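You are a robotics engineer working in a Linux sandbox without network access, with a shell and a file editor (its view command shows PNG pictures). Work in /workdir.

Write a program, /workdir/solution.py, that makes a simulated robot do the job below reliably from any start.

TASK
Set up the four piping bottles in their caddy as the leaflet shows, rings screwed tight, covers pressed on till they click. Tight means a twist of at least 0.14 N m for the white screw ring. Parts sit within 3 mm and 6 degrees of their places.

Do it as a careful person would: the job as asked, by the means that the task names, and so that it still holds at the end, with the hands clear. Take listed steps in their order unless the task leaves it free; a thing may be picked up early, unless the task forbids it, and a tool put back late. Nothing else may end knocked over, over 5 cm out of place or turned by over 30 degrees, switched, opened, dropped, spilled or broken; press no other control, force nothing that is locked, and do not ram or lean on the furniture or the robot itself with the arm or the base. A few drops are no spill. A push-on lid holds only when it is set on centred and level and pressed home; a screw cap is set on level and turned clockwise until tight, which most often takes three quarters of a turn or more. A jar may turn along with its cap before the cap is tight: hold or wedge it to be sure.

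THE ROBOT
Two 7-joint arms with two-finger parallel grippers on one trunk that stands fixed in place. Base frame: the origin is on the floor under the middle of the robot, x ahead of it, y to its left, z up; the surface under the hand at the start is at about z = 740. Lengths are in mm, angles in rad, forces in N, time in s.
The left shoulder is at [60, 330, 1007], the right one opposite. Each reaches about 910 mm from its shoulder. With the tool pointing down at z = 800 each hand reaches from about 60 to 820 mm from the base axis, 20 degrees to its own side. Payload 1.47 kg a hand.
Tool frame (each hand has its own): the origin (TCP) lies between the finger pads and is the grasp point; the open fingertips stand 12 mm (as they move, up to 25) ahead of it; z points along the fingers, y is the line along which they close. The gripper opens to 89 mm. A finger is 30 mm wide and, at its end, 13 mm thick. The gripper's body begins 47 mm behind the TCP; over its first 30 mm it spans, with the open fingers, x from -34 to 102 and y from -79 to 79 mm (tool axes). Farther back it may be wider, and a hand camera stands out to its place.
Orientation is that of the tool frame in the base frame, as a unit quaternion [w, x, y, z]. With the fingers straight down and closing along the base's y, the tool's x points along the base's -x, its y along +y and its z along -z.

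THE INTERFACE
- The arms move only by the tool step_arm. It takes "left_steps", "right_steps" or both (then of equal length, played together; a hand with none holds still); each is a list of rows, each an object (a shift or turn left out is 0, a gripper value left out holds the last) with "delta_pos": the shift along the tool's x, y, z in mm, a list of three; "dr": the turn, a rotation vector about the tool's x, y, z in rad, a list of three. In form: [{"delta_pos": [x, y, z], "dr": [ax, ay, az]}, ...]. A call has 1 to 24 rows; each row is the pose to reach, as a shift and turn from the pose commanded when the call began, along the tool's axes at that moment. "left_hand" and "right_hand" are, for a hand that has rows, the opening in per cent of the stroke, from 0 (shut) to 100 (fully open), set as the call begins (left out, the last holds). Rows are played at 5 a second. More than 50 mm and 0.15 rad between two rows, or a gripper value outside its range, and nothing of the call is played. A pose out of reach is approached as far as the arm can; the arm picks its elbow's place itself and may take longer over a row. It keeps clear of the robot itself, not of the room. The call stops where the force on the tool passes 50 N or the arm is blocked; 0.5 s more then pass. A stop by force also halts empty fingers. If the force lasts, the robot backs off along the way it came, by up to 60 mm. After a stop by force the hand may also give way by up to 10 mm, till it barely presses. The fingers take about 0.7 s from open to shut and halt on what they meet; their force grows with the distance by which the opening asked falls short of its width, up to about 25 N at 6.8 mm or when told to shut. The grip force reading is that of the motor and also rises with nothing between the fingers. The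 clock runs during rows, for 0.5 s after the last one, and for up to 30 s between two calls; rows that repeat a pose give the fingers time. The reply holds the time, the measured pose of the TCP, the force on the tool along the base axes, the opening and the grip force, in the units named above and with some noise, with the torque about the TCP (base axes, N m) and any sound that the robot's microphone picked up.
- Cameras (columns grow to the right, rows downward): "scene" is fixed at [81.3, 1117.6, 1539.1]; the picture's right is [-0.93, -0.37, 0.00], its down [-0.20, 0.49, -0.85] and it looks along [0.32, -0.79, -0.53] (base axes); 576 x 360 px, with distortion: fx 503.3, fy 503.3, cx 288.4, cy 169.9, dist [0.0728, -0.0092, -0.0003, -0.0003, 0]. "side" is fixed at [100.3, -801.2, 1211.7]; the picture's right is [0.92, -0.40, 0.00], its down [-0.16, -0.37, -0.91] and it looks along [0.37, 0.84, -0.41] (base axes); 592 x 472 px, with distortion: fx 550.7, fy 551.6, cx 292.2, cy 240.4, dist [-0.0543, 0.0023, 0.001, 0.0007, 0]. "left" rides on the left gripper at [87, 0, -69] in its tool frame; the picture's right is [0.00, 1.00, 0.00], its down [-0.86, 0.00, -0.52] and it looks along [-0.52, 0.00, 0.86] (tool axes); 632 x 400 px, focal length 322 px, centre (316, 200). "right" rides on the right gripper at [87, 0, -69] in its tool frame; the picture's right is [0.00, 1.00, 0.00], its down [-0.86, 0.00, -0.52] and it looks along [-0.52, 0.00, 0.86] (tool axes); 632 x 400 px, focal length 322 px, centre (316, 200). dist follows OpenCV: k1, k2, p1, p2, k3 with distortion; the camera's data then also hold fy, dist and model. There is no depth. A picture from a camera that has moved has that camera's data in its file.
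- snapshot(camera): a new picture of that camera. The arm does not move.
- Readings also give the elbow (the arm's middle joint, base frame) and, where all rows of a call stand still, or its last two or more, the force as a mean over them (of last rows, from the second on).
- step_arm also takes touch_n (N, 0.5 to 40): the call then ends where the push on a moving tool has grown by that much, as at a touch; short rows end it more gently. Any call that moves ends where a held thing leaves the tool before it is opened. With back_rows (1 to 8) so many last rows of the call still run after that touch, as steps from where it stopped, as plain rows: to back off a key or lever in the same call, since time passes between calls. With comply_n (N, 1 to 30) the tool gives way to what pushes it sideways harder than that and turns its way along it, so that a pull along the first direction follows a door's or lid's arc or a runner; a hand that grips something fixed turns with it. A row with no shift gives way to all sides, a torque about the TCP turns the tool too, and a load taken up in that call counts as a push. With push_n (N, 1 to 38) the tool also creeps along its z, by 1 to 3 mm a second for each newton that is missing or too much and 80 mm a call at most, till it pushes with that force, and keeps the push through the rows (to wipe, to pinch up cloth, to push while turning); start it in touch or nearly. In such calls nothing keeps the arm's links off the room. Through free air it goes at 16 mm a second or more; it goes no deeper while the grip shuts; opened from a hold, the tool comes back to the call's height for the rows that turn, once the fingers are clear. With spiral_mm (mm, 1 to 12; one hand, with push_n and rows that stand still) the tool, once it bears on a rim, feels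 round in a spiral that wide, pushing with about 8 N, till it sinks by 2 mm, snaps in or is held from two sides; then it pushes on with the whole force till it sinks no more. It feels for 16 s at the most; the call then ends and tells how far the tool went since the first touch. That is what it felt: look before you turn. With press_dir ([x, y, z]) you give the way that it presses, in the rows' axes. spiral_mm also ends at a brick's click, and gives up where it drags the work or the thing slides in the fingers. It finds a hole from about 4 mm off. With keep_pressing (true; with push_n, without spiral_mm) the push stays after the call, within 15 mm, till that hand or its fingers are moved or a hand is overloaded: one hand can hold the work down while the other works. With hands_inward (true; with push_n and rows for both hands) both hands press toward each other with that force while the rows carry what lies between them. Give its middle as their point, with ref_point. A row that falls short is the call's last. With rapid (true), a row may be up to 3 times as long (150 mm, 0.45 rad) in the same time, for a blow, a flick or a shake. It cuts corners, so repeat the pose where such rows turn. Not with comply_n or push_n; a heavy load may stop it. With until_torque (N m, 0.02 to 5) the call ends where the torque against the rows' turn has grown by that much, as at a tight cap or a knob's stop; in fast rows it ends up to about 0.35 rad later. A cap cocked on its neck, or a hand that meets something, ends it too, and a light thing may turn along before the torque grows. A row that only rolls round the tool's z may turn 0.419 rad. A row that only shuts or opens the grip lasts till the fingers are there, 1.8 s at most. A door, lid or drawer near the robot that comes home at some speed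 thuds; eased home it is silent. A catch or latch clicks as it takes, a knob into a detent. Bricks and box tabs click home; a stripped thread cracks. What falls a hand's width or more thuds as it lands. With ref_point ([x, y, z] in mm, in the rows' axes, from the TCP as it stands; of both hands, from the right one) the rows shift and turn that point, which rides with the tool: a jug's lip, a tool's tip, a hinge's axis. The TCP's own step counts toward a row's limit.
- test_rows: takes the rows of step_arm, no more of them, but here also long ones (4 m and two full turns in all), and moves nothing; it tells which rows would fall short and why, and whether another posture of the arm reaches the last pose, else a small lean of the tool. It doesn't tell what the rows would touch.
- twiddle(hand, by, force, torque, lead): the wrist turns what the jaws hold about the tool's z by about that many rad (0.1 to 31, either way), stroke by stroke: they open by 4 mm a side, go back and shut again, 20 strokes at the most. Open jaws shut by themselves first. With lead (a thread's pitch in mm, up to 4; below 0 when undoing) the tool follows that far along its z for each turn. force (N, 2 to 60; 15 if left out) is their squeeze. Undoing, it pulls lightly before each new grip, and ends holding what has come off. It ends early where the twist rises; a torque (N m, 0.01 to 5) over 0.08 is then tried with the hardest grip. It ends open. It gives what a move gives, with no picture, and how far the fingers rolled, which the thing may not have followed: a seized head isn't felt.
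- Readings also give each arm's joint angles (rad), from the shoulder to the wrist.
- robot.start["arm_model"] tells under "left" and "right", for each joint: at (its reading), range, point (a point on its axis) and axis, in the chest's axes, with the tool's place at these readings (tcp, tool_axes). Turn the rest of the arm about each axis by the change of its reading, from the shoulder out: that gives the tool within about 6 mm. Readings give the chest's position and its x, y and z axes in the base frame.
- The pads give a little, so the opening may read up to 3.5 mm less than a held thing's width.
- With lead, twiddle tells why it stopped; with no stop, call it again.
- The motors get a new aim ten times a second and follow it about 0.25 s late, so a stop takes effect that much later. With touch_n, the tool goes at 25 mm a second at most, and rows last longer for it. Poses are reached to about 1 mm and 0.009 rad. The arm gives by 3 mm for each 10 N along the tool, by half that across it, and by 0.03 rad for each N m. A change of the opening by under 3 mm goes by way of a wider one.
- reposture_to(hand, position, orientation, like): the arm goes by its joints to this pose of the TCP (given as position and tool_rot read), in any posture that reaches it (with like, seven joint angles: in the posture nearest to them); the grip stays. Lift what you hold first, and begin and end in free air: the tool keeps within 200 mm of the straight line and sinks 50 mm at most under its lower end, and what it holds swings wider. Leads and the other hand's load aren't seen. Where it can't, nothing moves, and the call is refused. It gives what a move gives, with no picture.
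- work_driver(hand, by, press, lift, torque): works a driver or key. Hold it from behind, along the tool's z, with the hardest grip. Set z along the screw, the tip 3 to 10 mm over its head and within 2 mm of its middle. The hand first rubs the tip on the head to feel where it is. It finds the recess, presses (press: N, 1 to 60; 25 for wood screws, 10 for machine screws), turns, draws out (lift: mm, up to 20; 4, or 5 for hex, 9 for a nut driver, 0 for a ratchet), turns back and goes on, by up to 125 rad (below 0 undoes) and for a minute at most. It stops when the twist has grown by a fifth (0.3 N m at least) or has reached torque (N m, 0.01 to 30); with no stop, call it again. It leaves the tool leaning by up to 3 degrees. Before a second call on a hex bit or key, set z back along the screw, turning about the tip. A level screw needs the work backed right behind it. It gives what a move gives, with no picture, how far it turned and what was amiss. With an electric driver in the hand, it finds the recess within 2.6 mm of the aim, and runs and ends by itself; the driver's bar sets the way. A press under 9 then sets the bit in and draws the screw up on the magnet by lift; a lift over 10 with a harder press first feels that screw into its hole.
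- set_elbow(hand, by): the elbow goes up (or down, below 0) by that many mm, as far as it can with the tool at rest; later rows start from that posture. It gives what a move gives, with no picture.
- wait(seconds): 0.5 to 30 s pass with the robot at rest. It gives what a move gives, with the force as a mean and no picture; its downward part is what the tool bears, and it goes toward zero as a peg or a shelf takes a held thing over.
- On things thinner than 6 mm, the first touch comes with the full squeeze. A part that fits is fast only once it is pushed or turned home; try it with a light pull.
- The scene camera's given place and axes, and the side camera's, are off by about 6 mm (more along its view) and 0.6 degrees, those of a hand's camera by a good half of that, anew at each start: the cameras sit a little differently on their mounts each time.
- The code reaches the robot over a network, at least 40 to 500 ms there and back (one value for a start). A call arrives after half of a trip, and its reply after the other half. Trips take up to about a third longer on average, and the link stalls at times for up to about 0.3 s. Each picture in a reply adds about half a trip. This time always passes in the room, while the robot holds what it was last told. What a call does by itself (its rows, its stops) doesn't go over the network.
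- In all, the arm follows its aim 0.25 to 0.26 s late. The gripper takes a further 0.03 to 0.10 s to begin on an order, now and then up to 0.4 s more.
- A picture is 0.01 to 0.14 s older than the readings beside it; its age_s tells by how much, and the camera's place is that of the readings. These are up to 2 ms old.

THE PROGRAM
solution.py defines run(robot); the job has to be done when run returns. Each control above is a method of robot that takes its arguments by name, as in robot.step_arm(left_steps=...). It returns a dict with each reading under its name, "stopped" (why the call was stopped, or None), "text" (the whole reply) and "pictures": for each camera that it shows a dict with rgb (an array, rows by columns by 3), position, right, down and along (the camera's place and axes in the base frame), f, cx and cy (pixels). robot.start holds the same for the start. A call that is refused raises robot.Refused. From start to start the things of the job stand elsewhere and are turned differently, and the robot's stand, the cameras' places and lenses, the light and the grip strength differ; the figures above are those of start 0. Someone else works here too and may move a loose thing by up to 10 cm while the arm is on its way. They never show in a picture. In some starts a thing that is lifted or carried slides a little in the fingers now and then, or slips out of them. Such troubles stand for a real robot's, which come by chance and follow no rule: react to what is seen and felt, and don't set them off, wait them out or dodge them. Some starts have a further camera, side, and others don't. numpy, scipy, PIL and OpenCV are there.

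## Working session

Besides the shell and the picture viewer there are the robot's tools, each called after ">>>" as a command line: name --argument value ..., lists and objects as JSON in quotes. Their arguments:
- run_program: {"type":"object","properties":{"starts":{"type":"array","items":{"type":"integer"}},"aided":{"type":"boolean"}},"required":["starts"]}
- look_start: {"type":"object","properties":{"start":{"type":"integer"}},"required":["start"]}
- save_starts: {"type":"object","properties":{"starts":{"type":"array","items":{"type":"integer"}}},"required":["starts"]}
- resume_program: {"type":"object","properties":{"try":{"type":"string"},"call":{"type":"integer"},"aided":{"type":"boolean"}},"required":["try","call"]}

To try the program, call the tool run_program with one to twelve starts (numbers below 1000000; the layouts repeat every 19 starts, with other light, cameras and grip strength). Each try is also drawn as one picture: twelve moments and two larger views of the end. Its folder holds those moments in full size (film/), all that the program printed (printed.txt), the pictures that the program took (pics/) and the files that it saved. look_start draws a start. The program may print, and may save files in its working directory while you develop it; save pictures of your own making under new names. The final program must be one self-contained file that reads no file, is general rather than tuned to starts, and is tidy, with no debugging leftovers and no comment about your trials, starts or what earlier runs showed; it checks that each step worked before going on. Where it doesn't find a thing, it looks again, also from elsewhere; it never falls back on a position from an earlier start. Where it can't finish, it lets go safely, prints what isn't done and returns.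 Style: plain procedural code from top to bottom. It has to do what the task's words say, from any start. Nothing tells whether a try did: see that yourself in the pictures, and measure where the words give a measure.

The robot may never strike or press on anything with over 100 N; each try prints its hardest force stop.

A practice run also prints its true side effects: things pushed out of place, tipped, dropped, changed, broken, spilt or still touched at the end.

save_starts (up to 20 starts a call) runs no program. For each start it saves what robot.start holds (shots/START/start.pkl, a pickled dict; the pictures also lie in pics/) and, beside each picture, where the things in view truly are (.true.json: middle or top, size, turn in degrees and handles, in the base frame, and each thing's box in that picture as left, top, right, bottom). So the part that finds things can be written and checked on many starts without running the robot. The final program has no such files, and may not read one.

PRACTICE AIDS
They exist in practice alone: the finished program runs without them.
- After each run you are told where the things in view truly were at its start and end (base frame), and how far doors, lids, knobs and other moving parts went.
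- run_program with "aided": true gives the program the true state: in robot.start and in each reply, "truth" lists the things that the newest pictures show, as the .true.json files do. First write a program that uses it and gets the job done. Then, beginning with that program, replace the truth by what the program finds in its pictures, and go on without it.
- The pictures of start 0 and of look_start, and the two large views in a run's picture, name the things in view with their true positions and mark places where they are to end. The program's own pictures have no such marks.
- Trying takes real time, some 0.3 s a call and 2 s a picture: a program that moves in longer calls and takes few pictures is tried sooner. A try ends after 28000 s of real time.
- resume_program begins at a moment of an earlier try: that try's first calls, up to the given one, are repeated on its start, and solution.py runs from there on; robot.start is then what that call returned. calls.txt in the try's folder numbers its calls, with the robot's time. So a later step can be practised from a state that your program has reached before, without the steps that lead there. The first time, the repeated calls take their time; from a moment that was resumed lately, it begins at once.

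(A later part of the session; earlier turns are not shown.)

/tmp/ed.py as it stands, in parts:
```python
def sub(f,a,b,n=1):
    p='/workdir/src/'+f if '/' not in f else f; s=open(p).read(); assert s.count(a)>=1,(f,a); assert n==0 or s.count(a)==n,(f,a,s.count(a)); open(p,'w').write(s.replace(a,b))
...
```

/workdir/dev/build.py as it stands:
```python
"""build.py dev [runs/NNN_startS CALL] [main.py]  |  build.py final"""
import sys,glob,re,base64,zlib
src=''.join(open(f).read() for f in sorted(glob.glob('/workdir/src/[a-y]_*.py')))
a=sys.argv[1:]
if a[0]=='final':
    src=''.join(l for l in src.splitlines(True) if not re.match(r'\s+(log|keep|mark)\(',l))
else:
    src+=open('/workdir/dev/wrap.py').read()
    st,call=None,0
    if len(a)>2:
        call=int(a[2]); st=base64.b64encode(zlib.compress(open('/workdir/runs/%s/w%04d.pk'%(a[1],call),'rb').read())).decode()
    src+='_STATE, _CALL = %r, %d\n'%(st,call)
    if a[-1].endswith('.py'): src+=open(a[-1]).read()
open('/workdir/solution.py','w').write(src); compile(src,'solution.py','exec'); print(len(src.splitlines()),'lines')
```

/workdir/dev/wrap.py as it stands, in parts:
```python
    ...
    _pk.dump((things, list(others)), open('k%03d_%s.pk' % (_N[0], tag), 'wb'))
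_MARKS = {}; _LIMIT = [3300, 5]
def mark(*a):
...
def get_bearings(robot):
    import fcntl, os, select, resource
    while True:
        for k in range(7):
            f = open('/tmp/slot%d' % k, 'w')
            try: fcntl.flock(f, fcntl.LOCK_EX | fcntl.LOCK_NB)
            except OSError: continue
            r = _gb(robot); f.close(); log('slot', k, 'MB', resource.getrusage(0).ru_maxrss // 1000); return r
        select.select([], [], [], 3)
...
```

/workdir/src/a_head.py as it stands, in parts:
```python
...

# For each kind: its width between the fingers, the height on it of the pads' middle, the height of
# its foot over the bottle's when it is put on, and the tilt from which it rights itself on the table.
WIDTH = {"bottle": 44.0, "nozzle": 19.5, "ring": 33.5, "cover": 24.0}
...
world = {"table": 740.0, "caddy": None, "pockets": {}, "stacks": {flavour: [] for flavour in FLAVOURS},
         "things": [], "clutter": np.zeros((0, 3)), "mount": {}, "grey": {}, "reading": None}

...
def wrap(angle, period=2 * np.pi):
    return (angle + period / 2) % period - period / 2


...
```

```bash
cd /workdir; cat src/g_handling.py src/h_run.py; cat dev/lg.sh; cat dev/main_lying.py; ls runs
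```

```text
# ---------------------------------------------------------------- handling

def holds(hand, grip):
    return abs(reading(hand, "finger_gap") - grip["width"]) < 4.5


def held(hand, grip):
    """The held part, in the base frame."""
    pose, axes = measured(hand)
    return in_base(grip, pose[:3], axes)


def lower(robot, hand, goal, touch=4.0, stride=5.0, gap=None):
    """Feels the way to a pose; returns how far above it the hand has come to rest."""
    stopped = move(robot, hand, goal, gap, stride, touch_n=touch)
    log('lower', hand, 'left %.1f' % (measured(hand)[0][2] - goal[2]), stopped and stopped[:50], reading(hand, "ft_force"))
    return measured(hand)[0][2] - goal[2]


def rise(robot, hand, by, stride=40.0):
    move(robot, hand, raised(measured(hand)[0], by), stride=stride)


def let_go(robot, hand, gap):
    """Opens the fingers and draws them straight up, clear of the part."""
    set_gap(robot, hand, gap)
    rise(robot, hand, 70, 10)


def measure_grip(hand, grip, view):
    """Corrects the held part's pose in the tool frame, in case it has slid or swung, from a view."""
    axes, tried = np.kron(np.eye(2), view["tool"]), []
    spread = axes @ np.diag(np.square([4, 0.5, 4, 0.02, 0.12, 0.02])) @ axes.T
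    for slide, swing in ((0, 0), (5, 0), (10, 0), (16, 0), (0, -0.2), (0, 0.2)):
        swung = turn([0, swing, 0])
        part = held(hand, dict(grip, R=swung @ grip["R"], p=UP * PAD + swung @ (grip["p"] - UP * PAD)))
        part = fit(dict(part, p=part["p"] - UP * slide), [view], spread, (8, 4, 3, 2, 1.5))
        tried.append((match(part, view) - 0.02 * bool(slide or swing), part))
    score, part = max(tried, key=lambda row: row[0])
    log('grip', '%.2f' % score, in_tool(part, view["tcp"], view["tool"])["p"], 'was', grip["p"], 'axis', 100 * part["R"][:, 2] @ view["tool"], 'was', 100 * grip["R"][:, 2])
    keep('grip', view, [part])
    if score > 0.25:
        grip.update(in_tool(part, view["tcp"], view["tool"]))


def make_room(robot, hand, pose, gap):
    """Sets the shut fingers down just over a cramped part and spreads them, to ease its neighbours aside."""
    set_gap(robot, hand, 0)
    lower(robot, hand, pose, 2.5, 2.0)
    rise(robot, hand, 1.5)
    for opening in (gap / 2, gap, gap + 8, gap + 16, gap):
        set_gap(robot, hand, opening)
        log('spread', reading(hand, "finger_gap"), reading(hand, "ft_force"), measured(hand)[0][:3])


def pick(robot, part, plan):
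    """Takes a part and lifts it; returns its pose in the tool frame, or None with the hand empty."""
    kind, hand, pose, gap = part["kind"], plan["hand"], plan["pose"], plan["gap"]
    hover = raised(pose, skin(part)[:, 2].max() + 25 - lowest(pose, gap))
    travel(robot, hand, at_height(pose, carry_height(kind)), gap)
    if lower(robot, hand, hover) > 5:
        return None
    view = look(robot, hand)
    seen = fit(part, [view], [3, 3, 0.5, 0, 0, 0.05], (8, 4, 2, 1.5), screens(part))
    shift, score = middle(seen) - middle(part), match(seen, view, screens(part))
    log('hover', show(part), 'shift', shift, 'match', score)
    keep('hover', view, [seen])
    if np.linalg.norm(shift) > 8 or (score is not None and score < 0.8 * SURE[kind]):
        return None
    pose = pose + [*shift[:2], 0, wrap(heading(seen) - heading(part)) * (is_lying(part) or kind == "bottle"), 0]
    settle(robot, hand, at_height(pose, hover[2]))
    if plan["cramped"]:
        make_room(robot, hand, pose, gap)
    short = lower(robot, hand, pose, 3.0, 3.0)
    if is_lying(part) and not world["reading"]["stopped"]:
        short = lower(robot, hand, raised(pose, -6), 2.5, 1.0) - 6
    if short > plan["slack"] + 2:
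        return None
    pose = raised(pose, short + 1.5 if world["reading"]["stopped"] else 0)
    move(robot, hand, pose)
    settle(robot, hand, pose)
    set_gap(robot, hand, 0)
    place, axes = measured(hand)
    grip = dict(in_tool(seen, place[:3], axes), width=plan["width"])
    grip["p"][1] -= middle(grip)[1]
    log('closed', reading(hand, "finger_gap"), reading(hand, "gripper_force"), place[:3] - pose[:3], reading(hand, "ft_force"))
    if not holds(hand, grip):
        let_go(robot, hand, gap)
        return None
    rise(robot, hand, 25, 5)
    if holds(hand, grip):
        move(robot, hand, at_height(pose, carry_height(kind)), stride=20)
    return grip if holds(hand, grip) else None


def put_down(robot, hand, grip, flavour):
    """Sets the held part down on a free spot, upright if it can be turned so."""
    kind, lean = grip["kind"], measured(hand)[0][4]
    measure_grip(hand, grip, look(robot, hand))
    righted = righting_lean(grip, lean, 0.12)
    for pose in plan_put_down(hand, grip, lean if righted is None else righted, flavour)[:30]:
        start, over = measured(hand)[0], wound_up(hand, at_height(pose, carry_height(kind)))
        way = [start + (over - start) * share for share in np.linspace(0.125, 1, 8)] + [raised(pose, 80), pose]
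        reply = robot.test_rows(**{hand + "_steps": rows_through(hand, way)})
        log('put down', pose * [1, 1, 1, 57.3, 57.3], hand + " hand would fall short" in reply and reply["text"][:200])
        if hand + " hand would fall short" not in reply:
            break
    else:
        return False
    cross(robot, hand, over)
    if holds(hand, grip):
        move(robot, hand, raised(pose, 50), stride=20)
        lower(robot, hand, raised(pose, 6))
        lower(robot, hand, raised(pose, -12), 2.5, 1.5)
    centre = middle(held(hand, grip))
    if holds(hand, grip):
        set_gap(robot, hand, grip["width"] + 20)
        pose, axes = measured(hand)
        move(robot, hand, pose - np.append(15 * axes[:, 2], [0, 0]), stride=5)
        rise(robot, hand, 70, 10)
    move(robot, hand, over)
    move(robot, hand, np.array([*over[:4], 0]))
    note(dict(posed(kind, (*centre[:2], world["table"] + height(kind) / 2)), flavour=grip["flavour"], score=SURE[kind]))
    return True


def locate_seat(flavour, view, carried=()):
    """Corrects the place of the caddy, or of this flavour's bottle once it is in; tells whether it is still there."""
    stack = world["stacks"][flavour]
    old = stack[0] if stack else world["caddy"]
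    others = [part for part in stacked() if part is not old] + list(carried)
    new = fit(old, [view], [2, 2, 0.3, 0, 0, 0.02], (8, 4, 2, 1.5), others)
    score = match(new, view, others)
    log('seat', new["kind"], new["p"] - old["p"], score)
    keep('seat', view, [new], others)
    if score is None or score < 0.3:
        return score is None
    if not stack:
        move_caddy(new)
    for part in stack[::-1]:
        part["p"] = part["p"] + new["p"] - old["p"]
    return True


def line_up(robot, hand, grip, flavour, pose):
    """Lowers the held part to just over its seat, by sight; returns the pose that seats it, or None."""
    kind = grip["kind"]
    if not locate_seat(flavour, look(robot, hand), [held(hand, grip)]):
        return None
    for _ in range(3):
        lower(robot, hand, raised(seat_pose(grip, flavour, pose[3]), ENTRY[kind] + 35))
        view = look(robot, hand)
        if not holds(hand, grip):
            return None
        before = seat_pose(grip, flavour, pose[3])
        measure_grip(hand, grip, view)
        if not locate_seat(flavour, view, [held(hand, grip)]):
            return None
        pose = seat_pose(grip, flavour, pose[3])
        if np.linalg.norm(pose[:3] - before[:3]) < 4 and abs(pose[4] - before[4]) < 0.06:
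            break
    settle(robot, hand, raised(pose, ENTRY[kind] + 8))
    return pose


def press(robot, hand, goal, force):
    """Pushes down toward a pose with up to this force; tells whether something snapped."""
    move(robot, hand, goal, stride=1.0, touch_n=force)
    log('press', 'left %.1f' % (measured(hand)[0][2] - goal[2]), reading(hand, "ft_force"), "snap" in world["reading"]["text"])
    return "snap" in world["reading"]["text"]


def insert(robot, hand, grip, flavour):
    """Puts the held part on its seat and lets go; tells whether it did."""
    kind = grip["kind"]
    for _ in range(4):
        cost, pose = plan_seat(hand, grip, flavour, obstacles(world["stacks"][flavour]))
        if cost == np.inf or not holds(hand, grip):
            return False
        travel(robot, hand, at_height(pose, carry_height(kind)))
        pose = line_up(robot, hand, grip, flavour, pose) if holds(hand, grip) else None
        if pose is None:
            if holds(hand, grip):
                find_caddy_again(robot, other_hand(hand))
            continue
        short = lower(robot, hand, raised(pose, -5), 6.0 if kind == "bottle" else 3.5, 3.0) - 5
        if holds(hand, grip) and short < (11 if kind == "cover" else 4):
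            grip["fast"] = kind == "cover" and press(robot, hand, raised(pose, -9), 26)
            let_go(robot, hand, WIDTH[kind] + 10)
            return True
        rise(robot, hand, 45, 10)
    return False


def seated(robot, hand, kind, flavour):
    """The part on its seat as the hand's camera sees it, from two sides if need be; None if it isn't there."""
    others = [part for name, stack in world["stacks"].items() if name != flavour for part in stack]
    guess = {"kind": kind, "flavour": flavour if kind in ("bottle", "cover") else None,
             "p": seat_point(kind, flavour), "R": world["caddy"]["R"], "sunk": 40 * (kind == "bottle")}
    spread = [1.5, 1.5, 0.3, 0, 0, 0.03] if kind == "bottle" else [0.3, 0.3, 4, 0, 0, 0]
    for turned in (0, 1.2):
        if turned:
            travel(robot, hand, at_height(measured(hand)[0], carry_height(kind)) + [0, 0, 0, turned, 0])
        view = look(robot, hand)
        part = fit(guess, [view], spread, (8, 4, 2, 1.5), others)
        log('seated', kind, part["p"] - guess["p"], match(part, view, others))
        keep('seated', view, [part], others)
        if (match(part, view, others) or 0) > 0.27:
            return part
    return None


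def set_up(robot, kind, flavour):
    """Finds a part and puts it on this flavour's stack, by way of the table if need be."""
    failed = []
    for _ in range(7):
        mark(kind, flavour)
        part = find(robot, kind, flavour, failed)
        if part is None:
            return
        plan = plan_pick(part, flavour, failed)
        log('plan', plan and (plan["hand"], plan["pose"] * [1, 1, 1, 57.3, 57.3], plan["gap"], plan["width"], plan["cramped"], 'room %.1f' % clearance(obstacles([part]), plan["pose"], plan["gap"])))
        grip = plan and pick(robot, part, plan)
        if grip is None:
            failed.append(plan["pose"] if plan else np.array([*middle(part), 0, 0]))
            continue
        hand = plan["hand"]
        forget(part)
        if insert(robot, hand, grip, flavour):
            new = seated(robot, hand, kind, flavour)
            if new is not None:
                world["stacks"][flavour].append(dict(new, fast=grip["fast"] or kind not in ("ring", "cover")))
                return
        elif not holds(hand, grip):
            note(part)
        elif not put_down(robot, hand, grip, flavour):
            return


def come_over(robot, part, flavour, pad_height, gap):
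    """Brings an upright hand over a part on a stack; returns it and its pose with the pads at this height on the part."""
    for _ in range(3):
        tree = obstacles(world["stacks"][flavour])
        poses = [np.array([*part["p"] + UP * (pad_height + PAD), yaw, 0]) for yaw in np.arange(0, 2 * np.pi, 0.2)]
        hand = min(SIDE, key=lambda hand: np.linalg.norm(part["p"] - SHOULDER[hand]))
        pose = min(poses, key=lambda pose: pose_cost(hand, pose, part["kind"], tree, gap) + 20 * abs(twist(hand, pose) - 2.9))
        travel(robot, hand, at_height(pose, carry_height(part["kind"])), gap)
        if locate_seat(flavour, look(robot, hand)):
            pose[:2] = part["p"][:2]
            settle(robot, hand, raised(pose, 45))
            return hand, pose
        find_caddy_again(robot, hand)
    return None, None


def seat_height(robot, hand, part, flavour, heights):
    """Measures how high a part sits over the foot of its bottle, starting from each of these heights."""
    view, foot = look(robot, hand), world["stacks"][flavour][0]["p"]
    tried = [fit(dict(part, p=foot + UP * z), [view], [0.3, 0.3, 3, 0, 0, 0], (6, 4, 2, 1.5)) for z in heights]
    part["p"] = max(tried, key=lambda part: match(part, view) or 0)["p"]
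    log('height', part["kind"], part["p"] - foot, match(part, view))
    keep('height', view, [part])
    return part["p"][2] - foot[2]


def tighten(robot, ring, flavour):
    """Screws a ring down; tells whether it has taken the torque at the bottom of its thread."""
    mark('tighten', flavour)
    hand, pose = come_over(robot, ring, flavour, GRIP_HEIGHT["ring"], WIDTH["ring"] + 14)
    if hand is None:
        return False
    tight = False
    if lower(robot, hand, pose, stride=4) < 4:
        settle(robot, hand, pose)
        for _ in range(4):
            world["reading"] = robot.twiddle(hand=hand, by=31, force=15, torque=RING_TORQUE, lead=RING_PITCH)
            tight = "rose to the torque" in world["reading"]["text"]
            log('twiddle', [l for l in world["reading"]["text"].split("\n") if not l.startswith(("left", "right", "chest"))], measured(hand)[0][:3] - pose[:3])
            if world["reading"]["stopped"]:
                break
    let_go(robot, hand, WIDTH["ring"] + 14)
    return seat_height(robot, hand, ring, flavour, np.linspace(TIGHT_RING_SEAT, SEAT["ring"], 3)) < TIGHT_RING_SEAT + 3 and tight


def press_home(robot, cover, flavour):
    """Presses on a cover with the shut fingers; tells whether it is home."""
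    mark('press', flavour)
    hand, pose = come_over(robot, cover, flavour, height("cover") + tip_length(0) - PAD, 0)
    if hand is None:
        return False
    lower(robot, hand, raised(pose, -10), stride=3)
    snapped = press(robot, hand, raised(measured(hand)[0], -22), 35)
    rise(robot, hand, 50, 10)
    set_gap(robot, hand, FULL_GAP / 2)
    return seat_height(robot, hand, cover, flavour, (SEAT["cover"], SEAT["cover"] + 7)) < SEAT["cover"] + 2.5 or snapped


# ---------------------------------------------------------------- the job

def get_bearings(robot):
    """Finds the caddy, measures the cameras and takes stock of the table; tells whether that worked."""
    for shift in (0.0, 70.0, -70.0):
        views = survey(robot, shift)
        world["caddy"] = find_caddy(views, WORKSPACE, True)
        if world["caddy"] is not None and calibrate(robot, views):
            measure_grey(views)
            read_pockets(views)
            take_stock(views, WORKSPACE, 120)
            world["ground"] = spatial.Delaunay(np.vstack([skin(thing)[::20, :2] for thing in known_things()]))
            log('stock', world["caddy"]["p"], np.degrees(heading(world["caddy"])), [show(t) for t in world["things"]])
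            return True
    return False


def do_job(robot):
    """Works through the leaflet; returns what isn't done."""
    if world["caddy"] is None and not get_bearings(robot):
        return "the caddy wasn't found, so nothing is set up"
    flavours = sorted(FLAVOURS, key=lambda flavour: -seat_point("bottle", flavour)[1])
    for level, kind in enumerate(("bottle", "nozzle", "ring", "cover")):
        for flavour in flavours * 2:
            stack = world["stacks"][flavour]
            if len(stack) == level:
                set_up(robot, kind, flavour)
            if len(stack) > level and not stack[level]["fast"]:
                stack[level]["fast"] = (tighten if kind == "ring" else press_home)(robot, stack[level], flavour)
        left = [flavour for flavour, stack in world["stacks"].items() if len(stack) == level or not stack[level]["fast"]]
        if left:
            return f"the {kind} for {', '.join(left)}, and all later steps"
    return None


def run(robot):
    world["reading"] = robot.start
    undone = do_job(robot)
    for hand in SIDE:
        park(robot, hand)
    print(f"Not done: {undone}." if undone else "All four bottles are set up.")
#!/bin/bash
# lg.sh run from to : condensed log
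awk -v a=${2:-0} -v b=${3:-99999} '{ if (match($0,/#[0-9]+/)) {n=substr($0,RSTART+1,RLENGTH-1)+0}; if (n>=a && n<=b) print }' runs/$1/log.txt | sed -E 's/^\[ *[0-9]+ /[/; s/([0-9]\.[0-9]{2})[0-9]+/\1/g; s/stopped in row [0-9]+ \((left|right) hand\): the force on the t[a-z]*/TOUCH/; s/ +/ /g; s/'"'"'//g' | cut -c1-${W:-170}
def _MAIN(robot):
    world["reading"] = robot.start
    if world["caddy"] is None: get_bearings(robot)
    world["things"] = [t for t in world["things"] if not (t["kind"] == "nozzle" and t["R"][2, 2] > .7 and not is_sure(t))] 
    up = [t for t in world["things"] if t["kind"] == "nozzle" and t["R"][2, 2] > .7]
    global parts_for
    pf = parts_for
    parts_for = lambda k, f: [t for t in pf(k, f) if all(np.linalg.norm(middle(t) - middle(u)) > 12 for u in up)]
    failed = []
    for _ in range(3):
        mark('lying')
        part = find(robot, "nozzle", "toffee", failed)
        if part is None or part["R"][2, 2] > .7: break
        plan = plan_pick(part, "toffee", failed)
        if not plan: log('no plan'); break
        hand, pose, gap = plan
        log('plan', hand, pose * [1, 1, 1, 57.3, 57.3], gap, 'room %.1f' % clearance(obstacles(part), pose, gap))
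        grip = pick(robot, hand, part, pose, gap)
        if grip is None: failed.append(pose); continue
        forget(part)
        mark('holding')
        if not put_down(robot, hand, grip, "toffee"): break
        log('joints', reading(hand, 'joint angles'))
002_start0
003_start0
004_start0
005_start0
006_start19
006_start20
006_start21
006_start22
006_start23
006_start24
006_start25
006_start26
006_start27
006_start28
007_start0
008_start0
009_start0
010_start0
011_start0
012_start0
013_start0
014_start29
014_start30
014_start31
014_start32
014_start33
014_start34
014_start35
014_start36
014_start37
015_start38
015_start40
015_start42
016_start38
016_start39
016_start41
016_start46
016_start50
016_start52
016_start56
```

```bash
cd /workdir; cat dev/ed.py; cat > /tmp/e1.py <<'EOF'
exec(open('/workdir/dev/ed.py').read())
sub('a_head','''# For each kind: its width between the fingers, the height on it of the pads' middle, the height of
# its foot over the bottle's when it is put on, and the tilt from which it rights itself on the table.''',
'''# For each kind: its width between the fingers, the height on it of the pads' middle, the height of its
# foot over the bottle's when it is put on, how far above its seat it can first touch anything, and the
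# tilt from which it rights itself on the table.''',1)
sub('a_head','''"things": [], "clutter": np.zeros((0, 3)), "mount": {}, "grey": {}, "reading": None}''',
'''"things": [], "clutter": np.zeros((0, 3)), "ground": None, "mount": {}, "grey": {}, "reading": None}''',1)
sub('h_run','''if world["caddy"] is None and not get_bearings(robot):''','''if not get_bearings(robot):''',1)
EOF
python3 /tmp/e1.py
python3 - <<'EOF'
s=open('/workdir/dev/wrap.py').read()
s=s.replace("""    import fcntl, os, select, resource
""","""    import fcntl, os, select, resource
    if world['caddy'] is not None: return True
""")
s=s.replace("_LIMIT = [3300, 5]","_LIMIT = [6000, 6]")
open('/workdir/dev/wrap.py','w').write(s)
EOF
python3 dev/build.py dev; df -h /workdir | tail -1; du -sh runs
```

```text
def sub(f,a,b,n=1):
    p='/workdir/src/'+f if '/' not in f else f; s=open(p).read(); assert s.count(a)>=1,(f,a); assert n==0 or s.count(a)==n,(f,a,s.count(a)); open(p,'w').write(s.replace(a,b))
def fn(f,name,new):
    import re
    p='/workdir/src/'+f; s=open(p).read(); m=re.search(r'^def %s\(.*?(?=^\S|\Z)'%name,s,re.S|re.M) 
    i=s.index('def %s('%name); j=re.compile(r'\n\n\n(?=\S)').search(s,i); j=j.start() if j else len(s.rstrip('\n'))
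    new=new.strip('\n')
    open(p,'w').write(s[:i]+new+s[j:] if new else s[:i-3]+s[j:])
1533 lines
/dev/vda        252G  3.0G   79G   4% /
1.5G	runsTraceback (most recent call last):
  File "/tmp/e1.py", line 2, in <module>
    sub('a_head','''# For each kind: its width between the fingers, the height on it of the pads' middle, the height of
    ~~~^^^^^^^^^^^^^^^^^^^^^^^^^^^^^^^^^^^^^^^^^^^^^^^^^^^^^^^^^^^^^^^^^^^^^^^^^^^^^^^^^^^^^^^^^^^^^^^^^^^^^^^^^^^^^^^^
    # its foot over the bottle's when it is put on, and the tilt from which it rights itself on the table.''',
    ^^^^^^^^^^^^^^^^^^^^^^^^^^^^^^^^^^^^^^^^^^^^^^^^^^^^^^^^^^^^^^^^^^^^^^^^^^^^^^^^^^^^^^^^^^^^^^^^^^^^^^^^^^
    '''# For each kind: its width between the fingers, the height on it of the pads' middle, the height of its
    ^^^^^^^^^^^^^^^^^^^^^^^^^^^^^^^^^^^^^^^^^^^^^^^^^^^^^^^^^^^^^^^^^^^^^^^^^^^^^^^^^^^^^^^^^^^^^^^^^^^^^^^^^^
    # foot over the bottle's when it is put on, how far above its seat it can first touch anything, and the
    ^^^^^^^^^^^^^^^^^^^^^^^^^^^^^^^^^^^^^^^^^^^^^^^^^^^^^^^^^^^^^^^^^^^^^^^^^^^^^^^^^^^^^^^^^^^^^^^^^^^^^^^
    # tilt from which it rights itself on the table.''',1)
    ^^^^^^^^^^^^^^^^^^^^^^^^^^^^^^^^^^^^^^^^^^^^^^^^^^^^^^
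  File "<string>", line 2, in sub
FileNotFoundError: [Errno 2] No such file or directory: '/workdir/src/a_head'
```

```bash
cd /workdir; cat > /tmp/e1.py <<'EOF'
exec(open('/workdir/dev/ed.py').read())
sub('a_head.py','''# For each kind: its width between the fingers, the height on it of the pads' middle, the height of
# its foot over the bottle's when it is put on, and the tilt from which it rights itself on the table.''',
'''# For each kind: its width between the fingers, the height on it of the pads' middle, the height of its
# foot over the bottle's when it is put on, how far above its seat it can first touch anything, and the
# tilt from which it rights itself on the table.''',1)
sub('a_head.py','''"things": [], "clutter": np.zeros((0, 3)), "mount": {}, "grey": {}, "reading": None}''',
'''"things": [], "clutter": np.zeros((0, 3)), "ground": None, "mount": {}, "grey": {}, "reading": None}''',1)
sub('h_run.py','''if world["caddy"] is None and not get_bearings(robot):''','''if not get_bearings(robot):''',1)
EOF
python3 /tmp/e1.py; python3 dev/build.py dev
```

```text
1534 lines
```

>>> run_program --starts '[57,58,60,62,63,65,66,69,70,71]'

```text
start 57: the program crashed; ended at 3890 s after 2047 calls; force stops 0; side effects: none; picture: runs/017_start57/film.png
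truly, at the start (base frame, mm): bottle caddy middle [404.0, 111.0, 761.0], turned 89.0 degrees; toffee bottle middle [638.0, -55.0, 798.0], turned -138.0 degrees; steel star nozzle middle [665.0, -273.0, 748.0], turned -171.0 degrees; chocolate bottle middle [418.0, 433.0, 798.0], turned -113.0 degrees; steel star nozzle middle [438.0, -309.0, 760.0], turned 25.0 degrees; raspberry bottle middle [642.0, 140.0, 798.0], turned 156.0 degrees; steel star nozzle middle [325.0, -17.0, 756.0], turned 9.0 degrees; pistachio bottle middle [350.0, 327.0, 798.0], turned 94.0 degrees; steel star nozzle middle [567.0, 22.0, 756.0], turned 61.0 degrees; white screw ring middle [362.0, -95.0, 749.0], turned 80.0 degrees; orange tip cover middle [439.0, -90.0, 757.0], turned -10.0 degrees; white screw ring middle [486.0, -18.0, 749.0], turned -172.0 degrees; brown tip cover middle [665.0, -188.0, 757.0], turned -26.0 degrees; white screw ring middle [447.0, -377.0, 749.0], turned -179.0 degrees; pink tip cover middle [592.0, -378.0, 757.0], turned -92.0 degrees; white screw ring middle [569.0, -77.0, 749.0], turned -115.0 degrees
truly, at the end (base frame, mm): bottle caddy middle [404.0, 111.0, 761.0], turned 89.0 degrees; toffee bottle middle [401.0, -2.0, 806.0], turned 180.0 degrees; steel star nozzle middle [401.0, -1.0, 870.0], turned -138.0 degrees; chocolate bottle middle [403.0, 73.0, 806.0], turned -92.0 degrees; steel star nozzle middle [403.0, 73.0, 870.0], turned 161.0 degrees; raspberry bottle middle [405.0, 148.0, 806.0], turned 179.0 degrees; steel star nozzle middle [406.0, 223.0, 870.0], turned 10.0 degrees; pistachio bottle middle [406.0, 223.0, 806.0], turned -1.0 degrees; steel star nozzle middle [404.0, 148.0, 870.0], turned -179.0 degrees; white screw ring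 middle [403.0, 73.0, 849.0], turned 174.0 degrees; orange tip cover middle [439.0, -90.0, 757.0], turned -10.0 degrees; white screw ring middle [406.0, 223.0, 849.0], turned -168.0 degrees; brown tip cover middle [665.0, -188.0, 757.0], turned -26.0 degrees; white screw ring middle [401.0, -2.0, 849.0], turned -2.0 degrees; pink tip cover middle [592.0, -378.0, 757.0], turned -92.0 degrees; white screw ring middle [405.0, 148.0, 849.0], turned 115.0 degrees
Traceback (most recent call last):
  File "solution.py", line 1529, in run
    (_MAIN or _run)(robot)
    ~~~~~~~~~~~~~~~^^^^^^^
  File "solution.py", line 1466, in run
    undone = do_job(robot)
  File "solution.py", line 1455, in do_job
    set_up(robot, kind, flavour)
    ~~~~~~^^^^^^^^^^^^^^^^^^^^^^
  File "solution.py", line 1348, in set_up
    mark(kind, flavour)
    ~~~~^^^^^^^^^^^^^^^
  File "solution.py", line 1508, in mark
    mark('end'); raise SystemError('watchdog')
                 ^^^^^^^^^^^^^^^^^^^^^^^^^^^^^
SystemError: watchdog

start 58: the program ran to its end; ended at 2159 s after 1019 calls; force stops 0; side effects: none; picture: runs/017_start58/film.png
truly, at the start (base frame, mm): bottle caddy middle [450.0, 140.0, 761.0], turned 73.0 degrees; toffee bottle middle [454.0, -133.0, 798.0], turned -175.0 degrees; steel star nozzle middle [593.0, -203.0, 756.0], turned 86.0 degrees; chocolate bottle middle [664.0, 91.0, 798.0], turned -163.0 degrees; steel star nozzle middle [589.0, -158.0, 756.0], turned 152.0 degrees; raspberry bottle middle [589.0, -1.0, 798.0], turned 16.0 degrees; steel star nozzle middle [488.0, -295.0, 752.0], turned -57.0 degrees; pistachio bottle middle [667.0, 229.0, 798.0], turned -64.0 degrees; steel star nozzle middle [422.0, -373.0, 760.0], turned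 -170.0 degrees; white screw ring middle [431.0, -53.0, 749.0], turned -2.0 degrees; orange tip cover middle [564.0, -68.0, 757.0], turned -153.0 degrees; white screw ring middle [748.0, -354.0, 749.0], turned 149.0 degrees; brown tip cover middle [623.0, -74.0, 757.0], turned 162.0 degrees; white screw ring middle [469.0, -492.0, 749.0], turned 141.0 degrees; pink tip cover middle [789.0, -416.0, 757.0], turned 98.0 degrees; white screw ring middle [375.0, -138.0, 749.0], turned -103.0 degrees
truly, at the end (base frame, mm): bottle caddy middle [450.0, 140.0, 761.0], turned 73.0 degrees; toffee bottle middle [418.0, 32.0, 806.0], turned -108.0 degrees; steel star nozzle middle [439.0, 104.0, 870.0], turned 170.0 degrees; chocolate bottle middle [439.0, 104.0, 806.0], turned -106.0 degrees; steel star nozzle middle [482.0, 248.0, 870.0], turned -37.0 degrees; raspberry bottle middle [461.0, 176.0, 806.0], turned 73.0 degrees; steel star nozzle middle [418.0, 32.0, 870.0], turned 69.0 degrees; pistachio bottle middle [482.0, 248.0, 806.0], turned -15.0 degrees; steel star nozzle middle [461.0, 176.0, 870.0], turned -127.0 degrees; white screw ring middle [482.0, 248.0, 849.0], turned 96.0 degrees; orange tip cover middle [418.0, 32.0, 875.0], turned -141.0 degrees; white screw ring middle [439.0, 104.0, 849.0], turned -67.0 degrees; brown tip cover middle [439.0, 104.0, 875.0], turned 159.0 degrees; white screw ring middle [418.0, 32.0, 849.0], turned -3.0 degrees; pink tip cover middle [461.0, 176.0, 875.0], turned 161.0 degrees; white screw ring middle [461.0, 176.0, 849.0], turned 80.0 degrees
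All four bottles are set up.

start 60: the program ran to its end; ended at 1988 s after 819 calls; force stops 2, the hardest at 51 N; side effects: none; picture: runs/017_start60/film.png
truly, at the start (base frame, mm): bottle caddy middle [530.0, 92.0, 761.0], turned -1.0 degrees; toffee bottle middle [652.0, -167.0, 798.0], turned -110.0 degrees; steel star nozzle middle [442.0, -339.0, 760.0], turned -19.0 degrees; chocolate bottle middle [708.0, 246.0, 798.0], turned 174.0 degrees; steel star nozzle middle [376.0, -98.0, 756.0], turned 71.0 degrees; raspberry bottle middle [417.0, 181.0, 798.0], turned -171.0 degrees; steel star nozzle middle [511.0, 17.0, 756.0], turned -86.0 degrees; pistachio bottle middle [546.0, 317.0, 798.0], turned -113.0 degrees; steel star nozzle middle [487.0, -472.0, 748.0], turned -128.0 degrees; white screw ring middle [468.0, -44.0, 749.0], turned -58.0 degrees; orange tip cover middle [370.0, -258.0, 757.0], turned 47.0 degrees; white screw ring middle [630.0, -302.0, 753.0], turned 27.0 degrees; brown tip cover middle [627.0, -105.0, 757.0], turned 138.0 degrees; white screw ring middle [366.0, -337.0, 749.0], turned -34.0 degrees; pink tip cover middle [713.0, -129.0, 757.0], turned 147.0 degrees; white screw ring middle [495.0, -172.0, 749.0], turned 158.0 degrees
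truly, at the end (base frame, mm): bottle caddy middle [530.0, 92.0, 761.0], turned -1.0 degrees; toffee bottle middle [418.0, 94.0, 806.0], turned 0.0 degrees; steel star nozzle middle [568.0, 92.0, 870.0], turned -3.0 degrees; chocolate bottle middle [493.0, 93.0, 806.0], turned 89.0 degrees; steel star nozzle middle [493.0, 93.0, 870.0], turned 103.0 degrees; raspberry bottle middle [568.0, 92.0, 806.0], turned -91.0 degrees; steel star nozzle middle [417.0, 94.0, 870.0], turned -145.0 degrees; pistachio bottle middle [642.0, 91.0, 806.0], turned -1.0 degrees; steel star nozzle middle [642.0, 91.0, 870.0], turned -78.0 degrees; white screw ring middle [418.0, 94.0, 849.0], turned 38.0 degrees; orange tip cover middle [418.0, 94.0, 875.0], turned 94.0 degrees; white screw ring middle [642.0, 91.0, 849.0], turned -123.0 degrees; brown tip cover middle [493.0, 93.0, 875.0], turned 166.0 degrees; white screw ring middle [568.0, 92.0, 849.0], turned 153.0 degrees; pink tip cover middle [568.0, 92.0, 875.0], turned 176.0 degrees; white screw ring middle [493.0, 93.0, 849.0], turned -78.0 degrees
All four bottles are set up.

start 62: the program ran to its end; ended at 1820 s after 670 calls; force stops 0; side effects: none; picture: runs/017_start62/film.png
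truly, at the start (base frame, mm): bottle caddy middle [428.0, -59.0, 761.0], turned -86.0 degrees; toffee bottle middle [546.0, -110.0, 798.0], turned 38.0 degrees; steel star nozzle middle [627.0, -387.0, 760.0], turned -144.0 degrees; chocolate bottle middle [707.0, 50.0, 798.0], turned 143.0 degrees; steel star nozzle middle [623.0, -94.0, 756.0], turned -6.0 degrees; raspberry bottle middle [596.0, 49.0, 798.0], turned 96.0 degrees; steel star nozzle middle [707.0, -142.0, 756.0], turned -150.0 degrees; pistachio bottle middle [537.0, 169.0, 798.0], turned 42.0 degrees; steel star nozzle middle [551.0, -214.0, 756.0], turned -28.0 degrees; white screw ring middle [504.0, -408.0, 753.0], turned -43.0 degrees; orange tip cover middle [354.0, -296.0, 757.0], turned -79.0 degrees; white screw ring middle [353.0, -367.0, 749.0], turned 0.0 degrees; brown tip cover middle [699.0, -347.0, 757.0], turned -174.0 degrees; white screw ring middle [626.0, -437.0, 753.0], turned 8.0 degrees; pink tip cover middle [450.0, -304.0, 761.0], turned 14.0 degrees; white screw ring middle [452.0, -528.0, 749.0], turned -41.0 degrees
truly, at the end (base frame, mm): bottle caddy middle [428.0, -59.0, 761.0], turned -86.0 degrees; toffee bottle middle [419.0, 53.0, 806.0], turned 4.0 degrees; steel star nozzle middle [430.0, -96.0, 870.0], turned -85.0 degrees; chocolate bottle middle [425.0, -21.0, 806.0], turned 94.0 degrees; steel star nozzle middle [420.0, 54.0, 870.0], turned 27.0 degrees; raspberry bottle middle [430.0, -96.0, 806.0], turned -176.0 degrees; steel star nozzle middle [424.0, -21.0, 870.0], turned -70.0 degrees; pistachio bottle middle [436.0, -171.0, 806.0], turned 94.0 degrees; steel star nozzle middle [436.0, -171.0, 870.0], turned 21.0 degrees; white screw ring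 middle [425.0, -21.0, 849.0], turned 132.0 degrees; orange tip cover middle [419.0, 53.0, 875.0], turned -34.0 degrees; white screw ring middle [419.0, 53.0, 849.0], turned -180.0 degrees; brown tip cover middle [425.0, -21.0, 875.0], turned -108.0 degrees; white screw ring middle [430.0, -96.0, 849.0], turned -147.0 degrees; pink tip cover middle [430.0, -96.0, 875.0], turned 121.0 degrees; white screw ring middle [436.0, -171.0, 849.0], turned -165.0 degrees
All four bottles are set up.

start 63: the program ran to its end; ended at 1936 s after 746 calls; force stops 0; side effects: none; picture: runs/017_start63/film.png
truly, at the start (base frame, mm): bottle caddy middle [364.0, 64.0, 761.0], turned 121.0 degrees; toffee bottle middle [420.0, -141.0, 798.0], turned -133.0 degrees; steel star nozzle middle [619.0, -448.0, 756.0], turned -63.0 degrees; chocolate bottle middle [546.0, -4.0, 798.0], turned 59.0 degrees; steel star nozzle middle [371.0, -602.0, 753.0], turned 49.0 degrees; raspberry bottle middle [520.0, -176.0, 798.0], turned -40.0 degrees; steel star nozzle middle [565.0, -106.0, 756.0], turned -162.0 degrees; pistachio bottle middle [521.0, 145.0, 798.0], turned -111.0 degrees; steel star nozzle middle [425.0, -202.0, 756.0], turned 80.0 degrees; white screw ring middle [341.0, -409.0, 753.0], turned -105.0 degrees; orange tip cover middle [614.0, -321.0, 757.0], turned 18.0 degrees; white screw ring middle [262.0, -143.0, 749.0], turned -9.0 degrees; brown tip cover middle [622.0, -167.0, 757.0], turned 131.0 degrees; white screw ring middle [279.0, -334.0, 749.0], turned 56.0 degrees; pink tip cover middle [318.0, -507.0, 757.0], turned 37.0 degrees; white screw ring middle [298.0, -224.0, 749.0], turned 50.0 degrees
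truly, at the end (base frame, mm): bottle caddy middle [364.0, 64.0, 761.0], turned 121.0 degrees; toffee bottle middle [422.0, -33.0, 806.0], turned -58.0 degrees; steel star nozzle middle [382.0, 32.0, 870.0], turned 118.0 degrees; chocolate bottle middle [383.0, 32.0, 806.0], turned 120.0 degrees; steel star nozzle middle [422.0, -33.0, 870.0], turned 61.0 degrees; raspberry bottle middle [344.0, 97.0, 806.0], turned 31.0 degrees; steel star nozzle middle [305.0, 160.0, 870.0], turned -148.0 degrees; pistachio bottle middle [305.0, 160.0, 806.0], turned -59.0 degrees; steel star nozzle middle [344.0, 97.0, 870.0], turned 128.0 degrees; white screw ring middle [422.0, -33.0, 849.0], turned 86.0 degrees; orange tip cover middle [422.0, -33.0, 875.0], turned 168.0 degrees; white screw ring middle [305.0, 160.0, 849.0], turned 151.0 degrees; brown tip cover middle [383.0, 32.0, 875.0], turned 176.0 degrees; white screw ring middle [383.0, 32.0, 849.0], turned -27.0 degrees; pink tip cover middle [344.0, 97.0, 875.0], turned 138.0 degrees; white screw ring middle [344.0, 97.0, 849.0], turned -119.0 degrees
All four bottles are set up.

start 65: the program crashed; ended at 914 s after 407 calls; force stops 0; side effects: pp nozzle3 is still touched; picture: runs/017_start65/film.png
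truly, at the start (base frame, mm): bottle caddy middle [403.0, 18.0, 761.0], turned -90.0 degrees; toffee bottle middle [552.0, 264.0, 798.0], turned 104.0 degrees; steel star nozzle middle [490.0, -10.0, 756.0], turned -115.0 degrees; chocolate bottle middle [450.0, 260.0, 798.0], turned 179.0 degrees; steel star nozzle middle [382.0, -162.0, 748.0], turned 72.0 degrees; raspberry bottle middle [315.0, -122.0, 798.0], turned 161.0 degrees; steel star nozzle middle [599.0, 23.0, 756.0], turned -32.0 degrees; pistachio bottle middle [719.0, 184.0, 798.0], turned 58.0 degrees; steel star nozzle middle [600.0, -455.0, 748.0], turned 2.0 degrees; white screw ring middle [703.0, -395.0, 749.0], turned 146.0 degrees; orange tip cover middle [572.0, -27.0, 757.0], turned 46.0 degrees; white screw ring middle [558.0, -352.0, 753.0], turned -178.0 degrees; brown tip cover middle [539.0, -429.0, 757.0], turned -64.0 degrees; white screw ring middle [325.0, -371.0, 749.0], turned 29.0 degrees; pink tip cover middle [411.0, -279.0, 761.0], turned -122.0 degrees; white screw ring middle [502.0, -98.0, 749.0], turned -67.0 degrees
truly, at the end (base frame, mm): bottle caddy middle [403.0, 18.0, 761.0], turned -90.0 degrees; toffee bottle middle [404.0, 130.0, 806.0], turned 0.0 degrees; steel star nozzle middle [404.0, 55.0, 870.0], turned 49.0 degrees; chocolate bottle middle [403.0, 55.0, 806.0], turned -90.0 degrees; steel star nozzle middle [400.0, -157.0, 748.0], turned -142.0 degrees; raspberry bottle middle [403.0, -20.0, 806.0], turned 180.0 degrees; steel star nozzle middle [404.0, 130.0, 870.0], turned -47.0 degrees; pistachio bottle middle [402.0, -95.0, 806.0], turned 90.0 degrees; steel star nozzle middle [583.0, -465.0, 748.0], turned -41.0 degrees; white screw ring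 middle [703.0, -395.0, 749.0], turned 146.0 degrees; orange tip cover middle [572.0, -27.0, 757.0], turned 46.0 degrees; white screw ring middle [558.0, -352.0, 753.0], turned -178.0 degrees; brown tip cover middle [539.0, -429.0, 757.0], turned -64.0 degrees; white screw ring middle [325.0, -371.0, 749.0], turned 29.0 degrees; pink tip cover middle [411.0, -279.0, 761.0], turned -122.0 degrees; white screw ring middle [502.0, -98.0, 749.0], turned -67.0 degrees
Traceback (most recent call last):
  File "solution.py", line 1529, in run
    (_MAIN or _run)(robot)
    ~~~~~~~~~~~~~~~^^^^^^^
  File "solution.py", line 1466, in run
    undone = do_job(robot)
  File "solution.py", line 1455, in do_job
    set_up(robot, kind, flavour)
    ~~~~~~^^^^^^^^^^^^^^^^^^^^^^
  File "solution.py", line 1348, in set_up
    mark(kind, flavour)
    ~~~~^^^^^^^^^^^^^^^
  File "solution.py", line 1508, in mark
    mark('end'); raise SystemError('watchdog')
                 ^^^^^^^^^^^^^^^^^^^^^^^^^^^^^
SystemError: watchdog

start 66: the program ran to its end; ended at 1902 s after 838 calls; force stops 0; side effects: none; picture: runs/017_start66/film.png
truly, at the start (base frame, mm): bottle caddy middle [386.0, 22.0, 761.0], turned -99.0 degrees; toffee bottle middle [377.0, 227.0, 798.0], turned 135.0 degrees; steel star nozzle middle [513.0, -135.0, 756.0], turned -25.0 degrees; chocolate bottle middle [521.0, 182.0, 798.0], turned 120.0 degrees; steel star nozzle middle [564.0, -152.0, 756.0], turned -125.0 degrees; raspberry bottle middle [565.0, 289.0, 798.0], turned 177.0 degrees; steel star nozzle middle [669.0, -308.0, 756.0], turned 25.0 degrees; pistachio bottle middle [526.0, 20.0, 798.0], turned 48.0 degrees; steel star nozzle middle [535.0, 93.0, 756.0], turned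 -68.0 degrees; white screw ring middle [700.0, -410.0, 749.0], turned -26.0 degrees; orange tip cover middle [589.0, 7.0, 757.0], turned 117.0 degrees; white screw ring middle [643.0, -198.0, 749.0], turned -24.0 degrees; brown tip cover middle [397.0, -324.0, 761.0], turned 78.0 degrees; white screw ring middle [337.0, -394.0, 749.0], turned -21.0 degrees; pink tip cover middle [328.0, -310.0, 757.0], turned -38.0 degrees; white screw ring middle [476.0, -359.0, 753.0], turned 9.0 degrees
truly, at the end (base frame, mm): bottle caddy middle [386.0, 22.0, 761.0], turned -99.0 degrees; toffee bottle middle [403.0, 132.0, 806.0], turned 81.0 degrees; steel star nozzle middle [391.0, 59.0, 870.0], turned -26.0 degrees; chocolate bottle middle [392.0, 59.0, 806.0], turned 82.0 degrees; steel star nozzle middle [380.0, -15.0, 870.0], turned -87.0 degrees; raspberry bottle middle [381.0, -15.0, 806.0], turned 171.0 degrees; steel star nozzle middle [369.0, -89.0, 870.0], turned -164.0 degrees; pistachio bottle middle [369.0, -89.0, 806.0], turned 81.0 degrees; steel star nozzle middle [402.0, 133.0, 870.0], turned -115.0 degrees; white screw ring middle [369.0, -89.0, 849.0], turned 166.0 degrees; orange tip cover middle [403.0, 132.0, 875.0], turned -22.0 degrees; white screw ring middle [403.0, 132.0, 849.0], turned 168.0 degrees; brown tip cover middle [392.0, 59.0, 875.0], turned 116.0 degrees; white screw ring middle [381.0, -15.0, 849.0], turned 167.0 degrees; pink tip cover middle [381.0, -15.0, 875.0], turned 92.0 degrees; white screw ring middle [392.0, 59.0, 849.0], turned -54.0 degrees
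All four bottles are set up.

start 69: the program ran to its end; ended at 2074 s after 811 calls; force stops 0; side effects: none; picture: runs/017_start69/film.png
truly, at the start (base frame, mm): bottle caddy middle [400.0, 75.0, 761.0], turned -90.0 degrees; toffee bottle middle [657.0, 283.0, 798.0], turned 68.0 degrees; steel star nozzle middle [661.0, 109.0, 756.0], turned 58.0 degrees; chocolate bottle middle [504.0, 312.0, 798.0], turned -51.0 degrees; steel star nozzle middle [764.0, -242.0, 756.0], turned -66.0 degrees; raspberry bottle middle [537.0, 136.0, 798.0], turned 64.0 degrees; steel star nozzle middle [532.0, -99.0, 748.0], turned 6.0 degrees; pistachio bottle middle [569.0, 218.0, 798.0], turned -158.0 degrees; steel star nozzle middle [473.0, 92.0, 756.0], turned -18.0 degrees; white screw ring middle [379.0, -278.0, 753.0], turned 22.0 degrees; orange tip cover middle [585.0, -76.0, 757.0], turned -127.0 degrees; white screw ring middle [504.0, 1.0, 749.0], turned -12.0 degrees; brown tip cover middle [430.0, -171.0, 761.0], turned 30.0 degrees; white screw ring middle [325.0, 1.0, 749.0], turned 42.0 degrees; pink tip cover middle [475.0, -379.0, 757.0], turned -120.0 degrees; white screw ring middle [479.0, -68.0, 749.0], turned 21.0 degrees
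truly, at the end (base frame, mm): bottle caddy middle [400.0, 75.0, 761.0], turned -90.0 degrees; toffee bottle middle [400.0, 187.0, 806.0], turned 0.0 degrees; steel star nozzle middle [400.0, 187.0, 870.0], turned 56.0 degrees; chocolate bottle middle [400.0, 113.0, 806.0], turned 0.0 degrees; steel star nozzle middle [400.0, -38.0, 870.0], turned -32.0 degrees; raspberry bottle middle [400.0, 38.0, 806.0], turned 90.0 degrees; steel star nozzle middle [400.0, 38.0, 870.0], turned -74.0 degrees; pistachio bottle middle [400.0, -38.0, 806.0], turned -90.0 degrees; steel star nozzle middle [401.0, 113.0, 870.0], turned -118.0 degrees; white screw ring middle [400.0, -38.0, 849.0], turned 134.0 degrees; orange tip cover middle [400.0, 187.0, 875.0], turned 171.0 degrees; white screw ring middle [400.0, 113.0, 849.0], turned -83.0 degrees; brown tip cover middle [400.0, 113.0, 875.0], turned 61.0 degrees; white screw ring middle [400.0, 187.0, 849.0], turned -148.0 degrees; pink tip cover middle [400.0, 38.0, 875.0], turned -46.0 degrees; white screw ring middle [400.0, 38.0, 849.0], turned 70.0 degrees
All four bottles are set up.

start 70: the program ran to its end; ended at 1819 s after 744 calls; force stops 0; side effects: none; picture: runs/017_start70/film.png
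truly, at the start (base frame, mm): bottle caddy middle [423.0, 93.0, 761.0], turned -86.0 degrees; toffee bottle middle [646.0, 138.0, 798.0], turned 93.0 degrees; steel star nozzle middle [588.0, -21.0, 748.0], turned -6.0 degrees; chocolate bottle middle [577.0, 126.0, 798.0], turned 156.0 degrees; steel star nozzle middle [695.0, 4.0, 756.0], turned -166.0 degrees; raspberry bottle middle [536.0, 20.0, 798.0], turned 80.0 degrees; steel star nozzle middle [677.0, 54.0, 756.0], turned -176.0 degrees; pistachio bottle middle [498.0, 453.0, 798.0], turned 87.0 degrees; steel star nozzle middle [627.0, -20.0, 756.0], turned -79.0 degrees; white screw ring middle [491.0, -363.0, 749.0], turned 178.0 degrees; orange tip cover middle [427.0, -371.0, 757.0], turned -170.0 degrees; white screw ring middle [709.0, -171.0, 749.0], turned -99.0 degrees; brown tip cover middle [380.0, -121.0, 757.0], turned 15.0 degrees; white screw ring middle [711.0, -284.0, 749.0], turned -177.0 degrees; pink tip cover middle [383.0, -246.0, 757.0], turned 44.0 degrees; white screw ring middle [514.0, -45.0, 749.0], turned 89.0 degrees
truly, at the end (base frame, mm): bottle caddy middle [423.0, 93.0, 761.0], turned -86.0 degrees; toffee bottle middle [414.0, 206.0, 806.0], turned 5.0 degrees; steel star nozzle middle [432.0, -18.0, 870.0], turned -87.0 degrees; chocolate bottle middle [420.0, 131.0, 806.0], turned 5.0 degrees; steel star nozzle middle [414.0, 206.0, 870.0], turned -176.0 degrees; raspberry bottle middle [426.0, 56.0, 806.0], turned -176.0 degrees; steel star nozzle middle [421.0, 131.0, 870.0], turned 63.0 degrees; pistachio bottle middle [432.0, -18.0, 806.0], turned 94.0 degrees; steel star nozzle middle [427.0, 56.0, 870.0], turned -43.0 degrees; white screw ring middle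 [432.0, -18.0, 849.0], turned -37.0 degrees; orange tip cover middle [414.0, 206.0, 875.0], turned -61.0 degrees; white screw ring middle [420.0, 131.0, 849.0], turned -14.0 degrees; brown tip cover middle [420.0, 131.0, 875.0], turned 64.0 degrees; white screw ring middle [426.0, 56.0, 849.0], turned -33.0 degrees; pink tip cover middle [426.0, 56.0, 875.0], turned 93.0 degrees; white screw ring middle [414.0, 206.0, 849.0], turned 100.0 degrees
All four bottles are set up.

start 71: the program crashed; ended at 1944 s after 828 calls; force stops 3, the hardest at 72 N; side effects: none; picture: runs/017_start71/film.png
truly, at the start (base frame, mm): bottle caddy middle [271.0, 96.0, 761.0], turned -92.0 degrees; toffee bottle middle [547.0, 225.0, 798.0], turned 102.0 degrees; steel star nozzle middle [393.0, -41.0, 756.0], turned 176.0 degrees; chocolate bottle middle [423.0, 256.0, 798.0], turned 52.0 degrees; steel star nozzle middle [572.0, -324.0, 756.0], turned -103.0 degrees; raspberry bottle middle [346.0, 410.0, 798.0], turned -76.0 degrees; steel star nozzle middle [452.0, -364.0, 753.0], turned -11.0 degrees; pistachio bottle middle [558.0, 305.0, 798.0], turned -79.0 degrees; steel star nozzle middle [420.0, -316.0, 760.0], turned 169.0 degrees; white screw ring middle [342.0, -97.0, 749.0], turned 149.0 degrees; orange tip cover middle [240.0, -421.0, 757.0], turned -70.0 degrees; white screw ring middle [204.0, -228.0, 749.0], turned 122.0 degrees; brown tip cover middle [296.0, -444.0, 757.0], turned 48.0 degrees; white screw ring middle [464.0, 54.0, 749.0], turned 40.0 degrees; pink tip cover middle [492.0, -6.0, 757.0], turned -8.0 degrees; white screw ring middle [247.0, -143.0, 749.0], turned 96.0 degrees
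truly, at the end (base frame, mm): bottle caddy middle [271.0, 96.0, 761.0], turned -92.0 degrees; toffee bottle middle [275.0, 208.0, 806.0], turned -1.0 degrees; steel star nozzle middle [276.0, 208.0, 870.0], turned -179.0 degrees; chocolate bottle middle [273.0, 133.0, 806.0], turned 88.0 degrees; steel star nozzle middle [269.0, 59.0, 870.0], turned -74.0 degrees; raspberry bottle middle [269.0, 59.0, 806.0], turned -93.0 degrees; steel star nozzle middle [267.0, -16.0, 870.0], turned 11.0 degrees; pistachio bottle middle [267.0, -17.0, 806.0], turned -3.0 degrees; steel star nozzle middle [274.0, 133.0, 870.0], turned -56.0 degrees; white screw ring middle [273.0, 133.0, 849.0], turned -43.0 degrees; orange tip cover middle [240.0, -421.0, 757.0], turned -70.0 degrees; white screw ring middle [204.0, -228.0, 749.0], turned 122.0 degrees; brown tip cover middle [296.0, -444.0, 757.0], turned 48.0 degrees; white screw ring middle [275.0, 208.0, 849.0], turned -106.0 degrees; pink tip cover middle [492.0, -6.0, 757.0], turned -8.0 degrees; white screw ring middle [269.0, 59.0, 849.0], turned -97.0 degrees
Traceback (most recent call last):
  File "solution.py", line 1529, in run
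    (_MAIN or _run)(robot)
    ~~~~~~~~~~~~~~~^^^^^^^
  File "solution.py", line 1466, in run
    undone = do_job(robot)
  File "solution.py", line 1455, in do_job
    set_up(robot, kind, flavour)
    ~~~~~~^^^^^^^^^^^^^^^^^^^^^^
  File "solution.py", line 1348, in set_up
    mark(kind, flavour)
    ~~~~^^^^^^^^^^^^^^^
  File "solution.py", line 1508, in mark
    mark('end'); raise SystemError('watchdog')
                 ^^^^^^^^^^^^^^^^^^^^^^^^^^^^^
SystemError: watchdog
```

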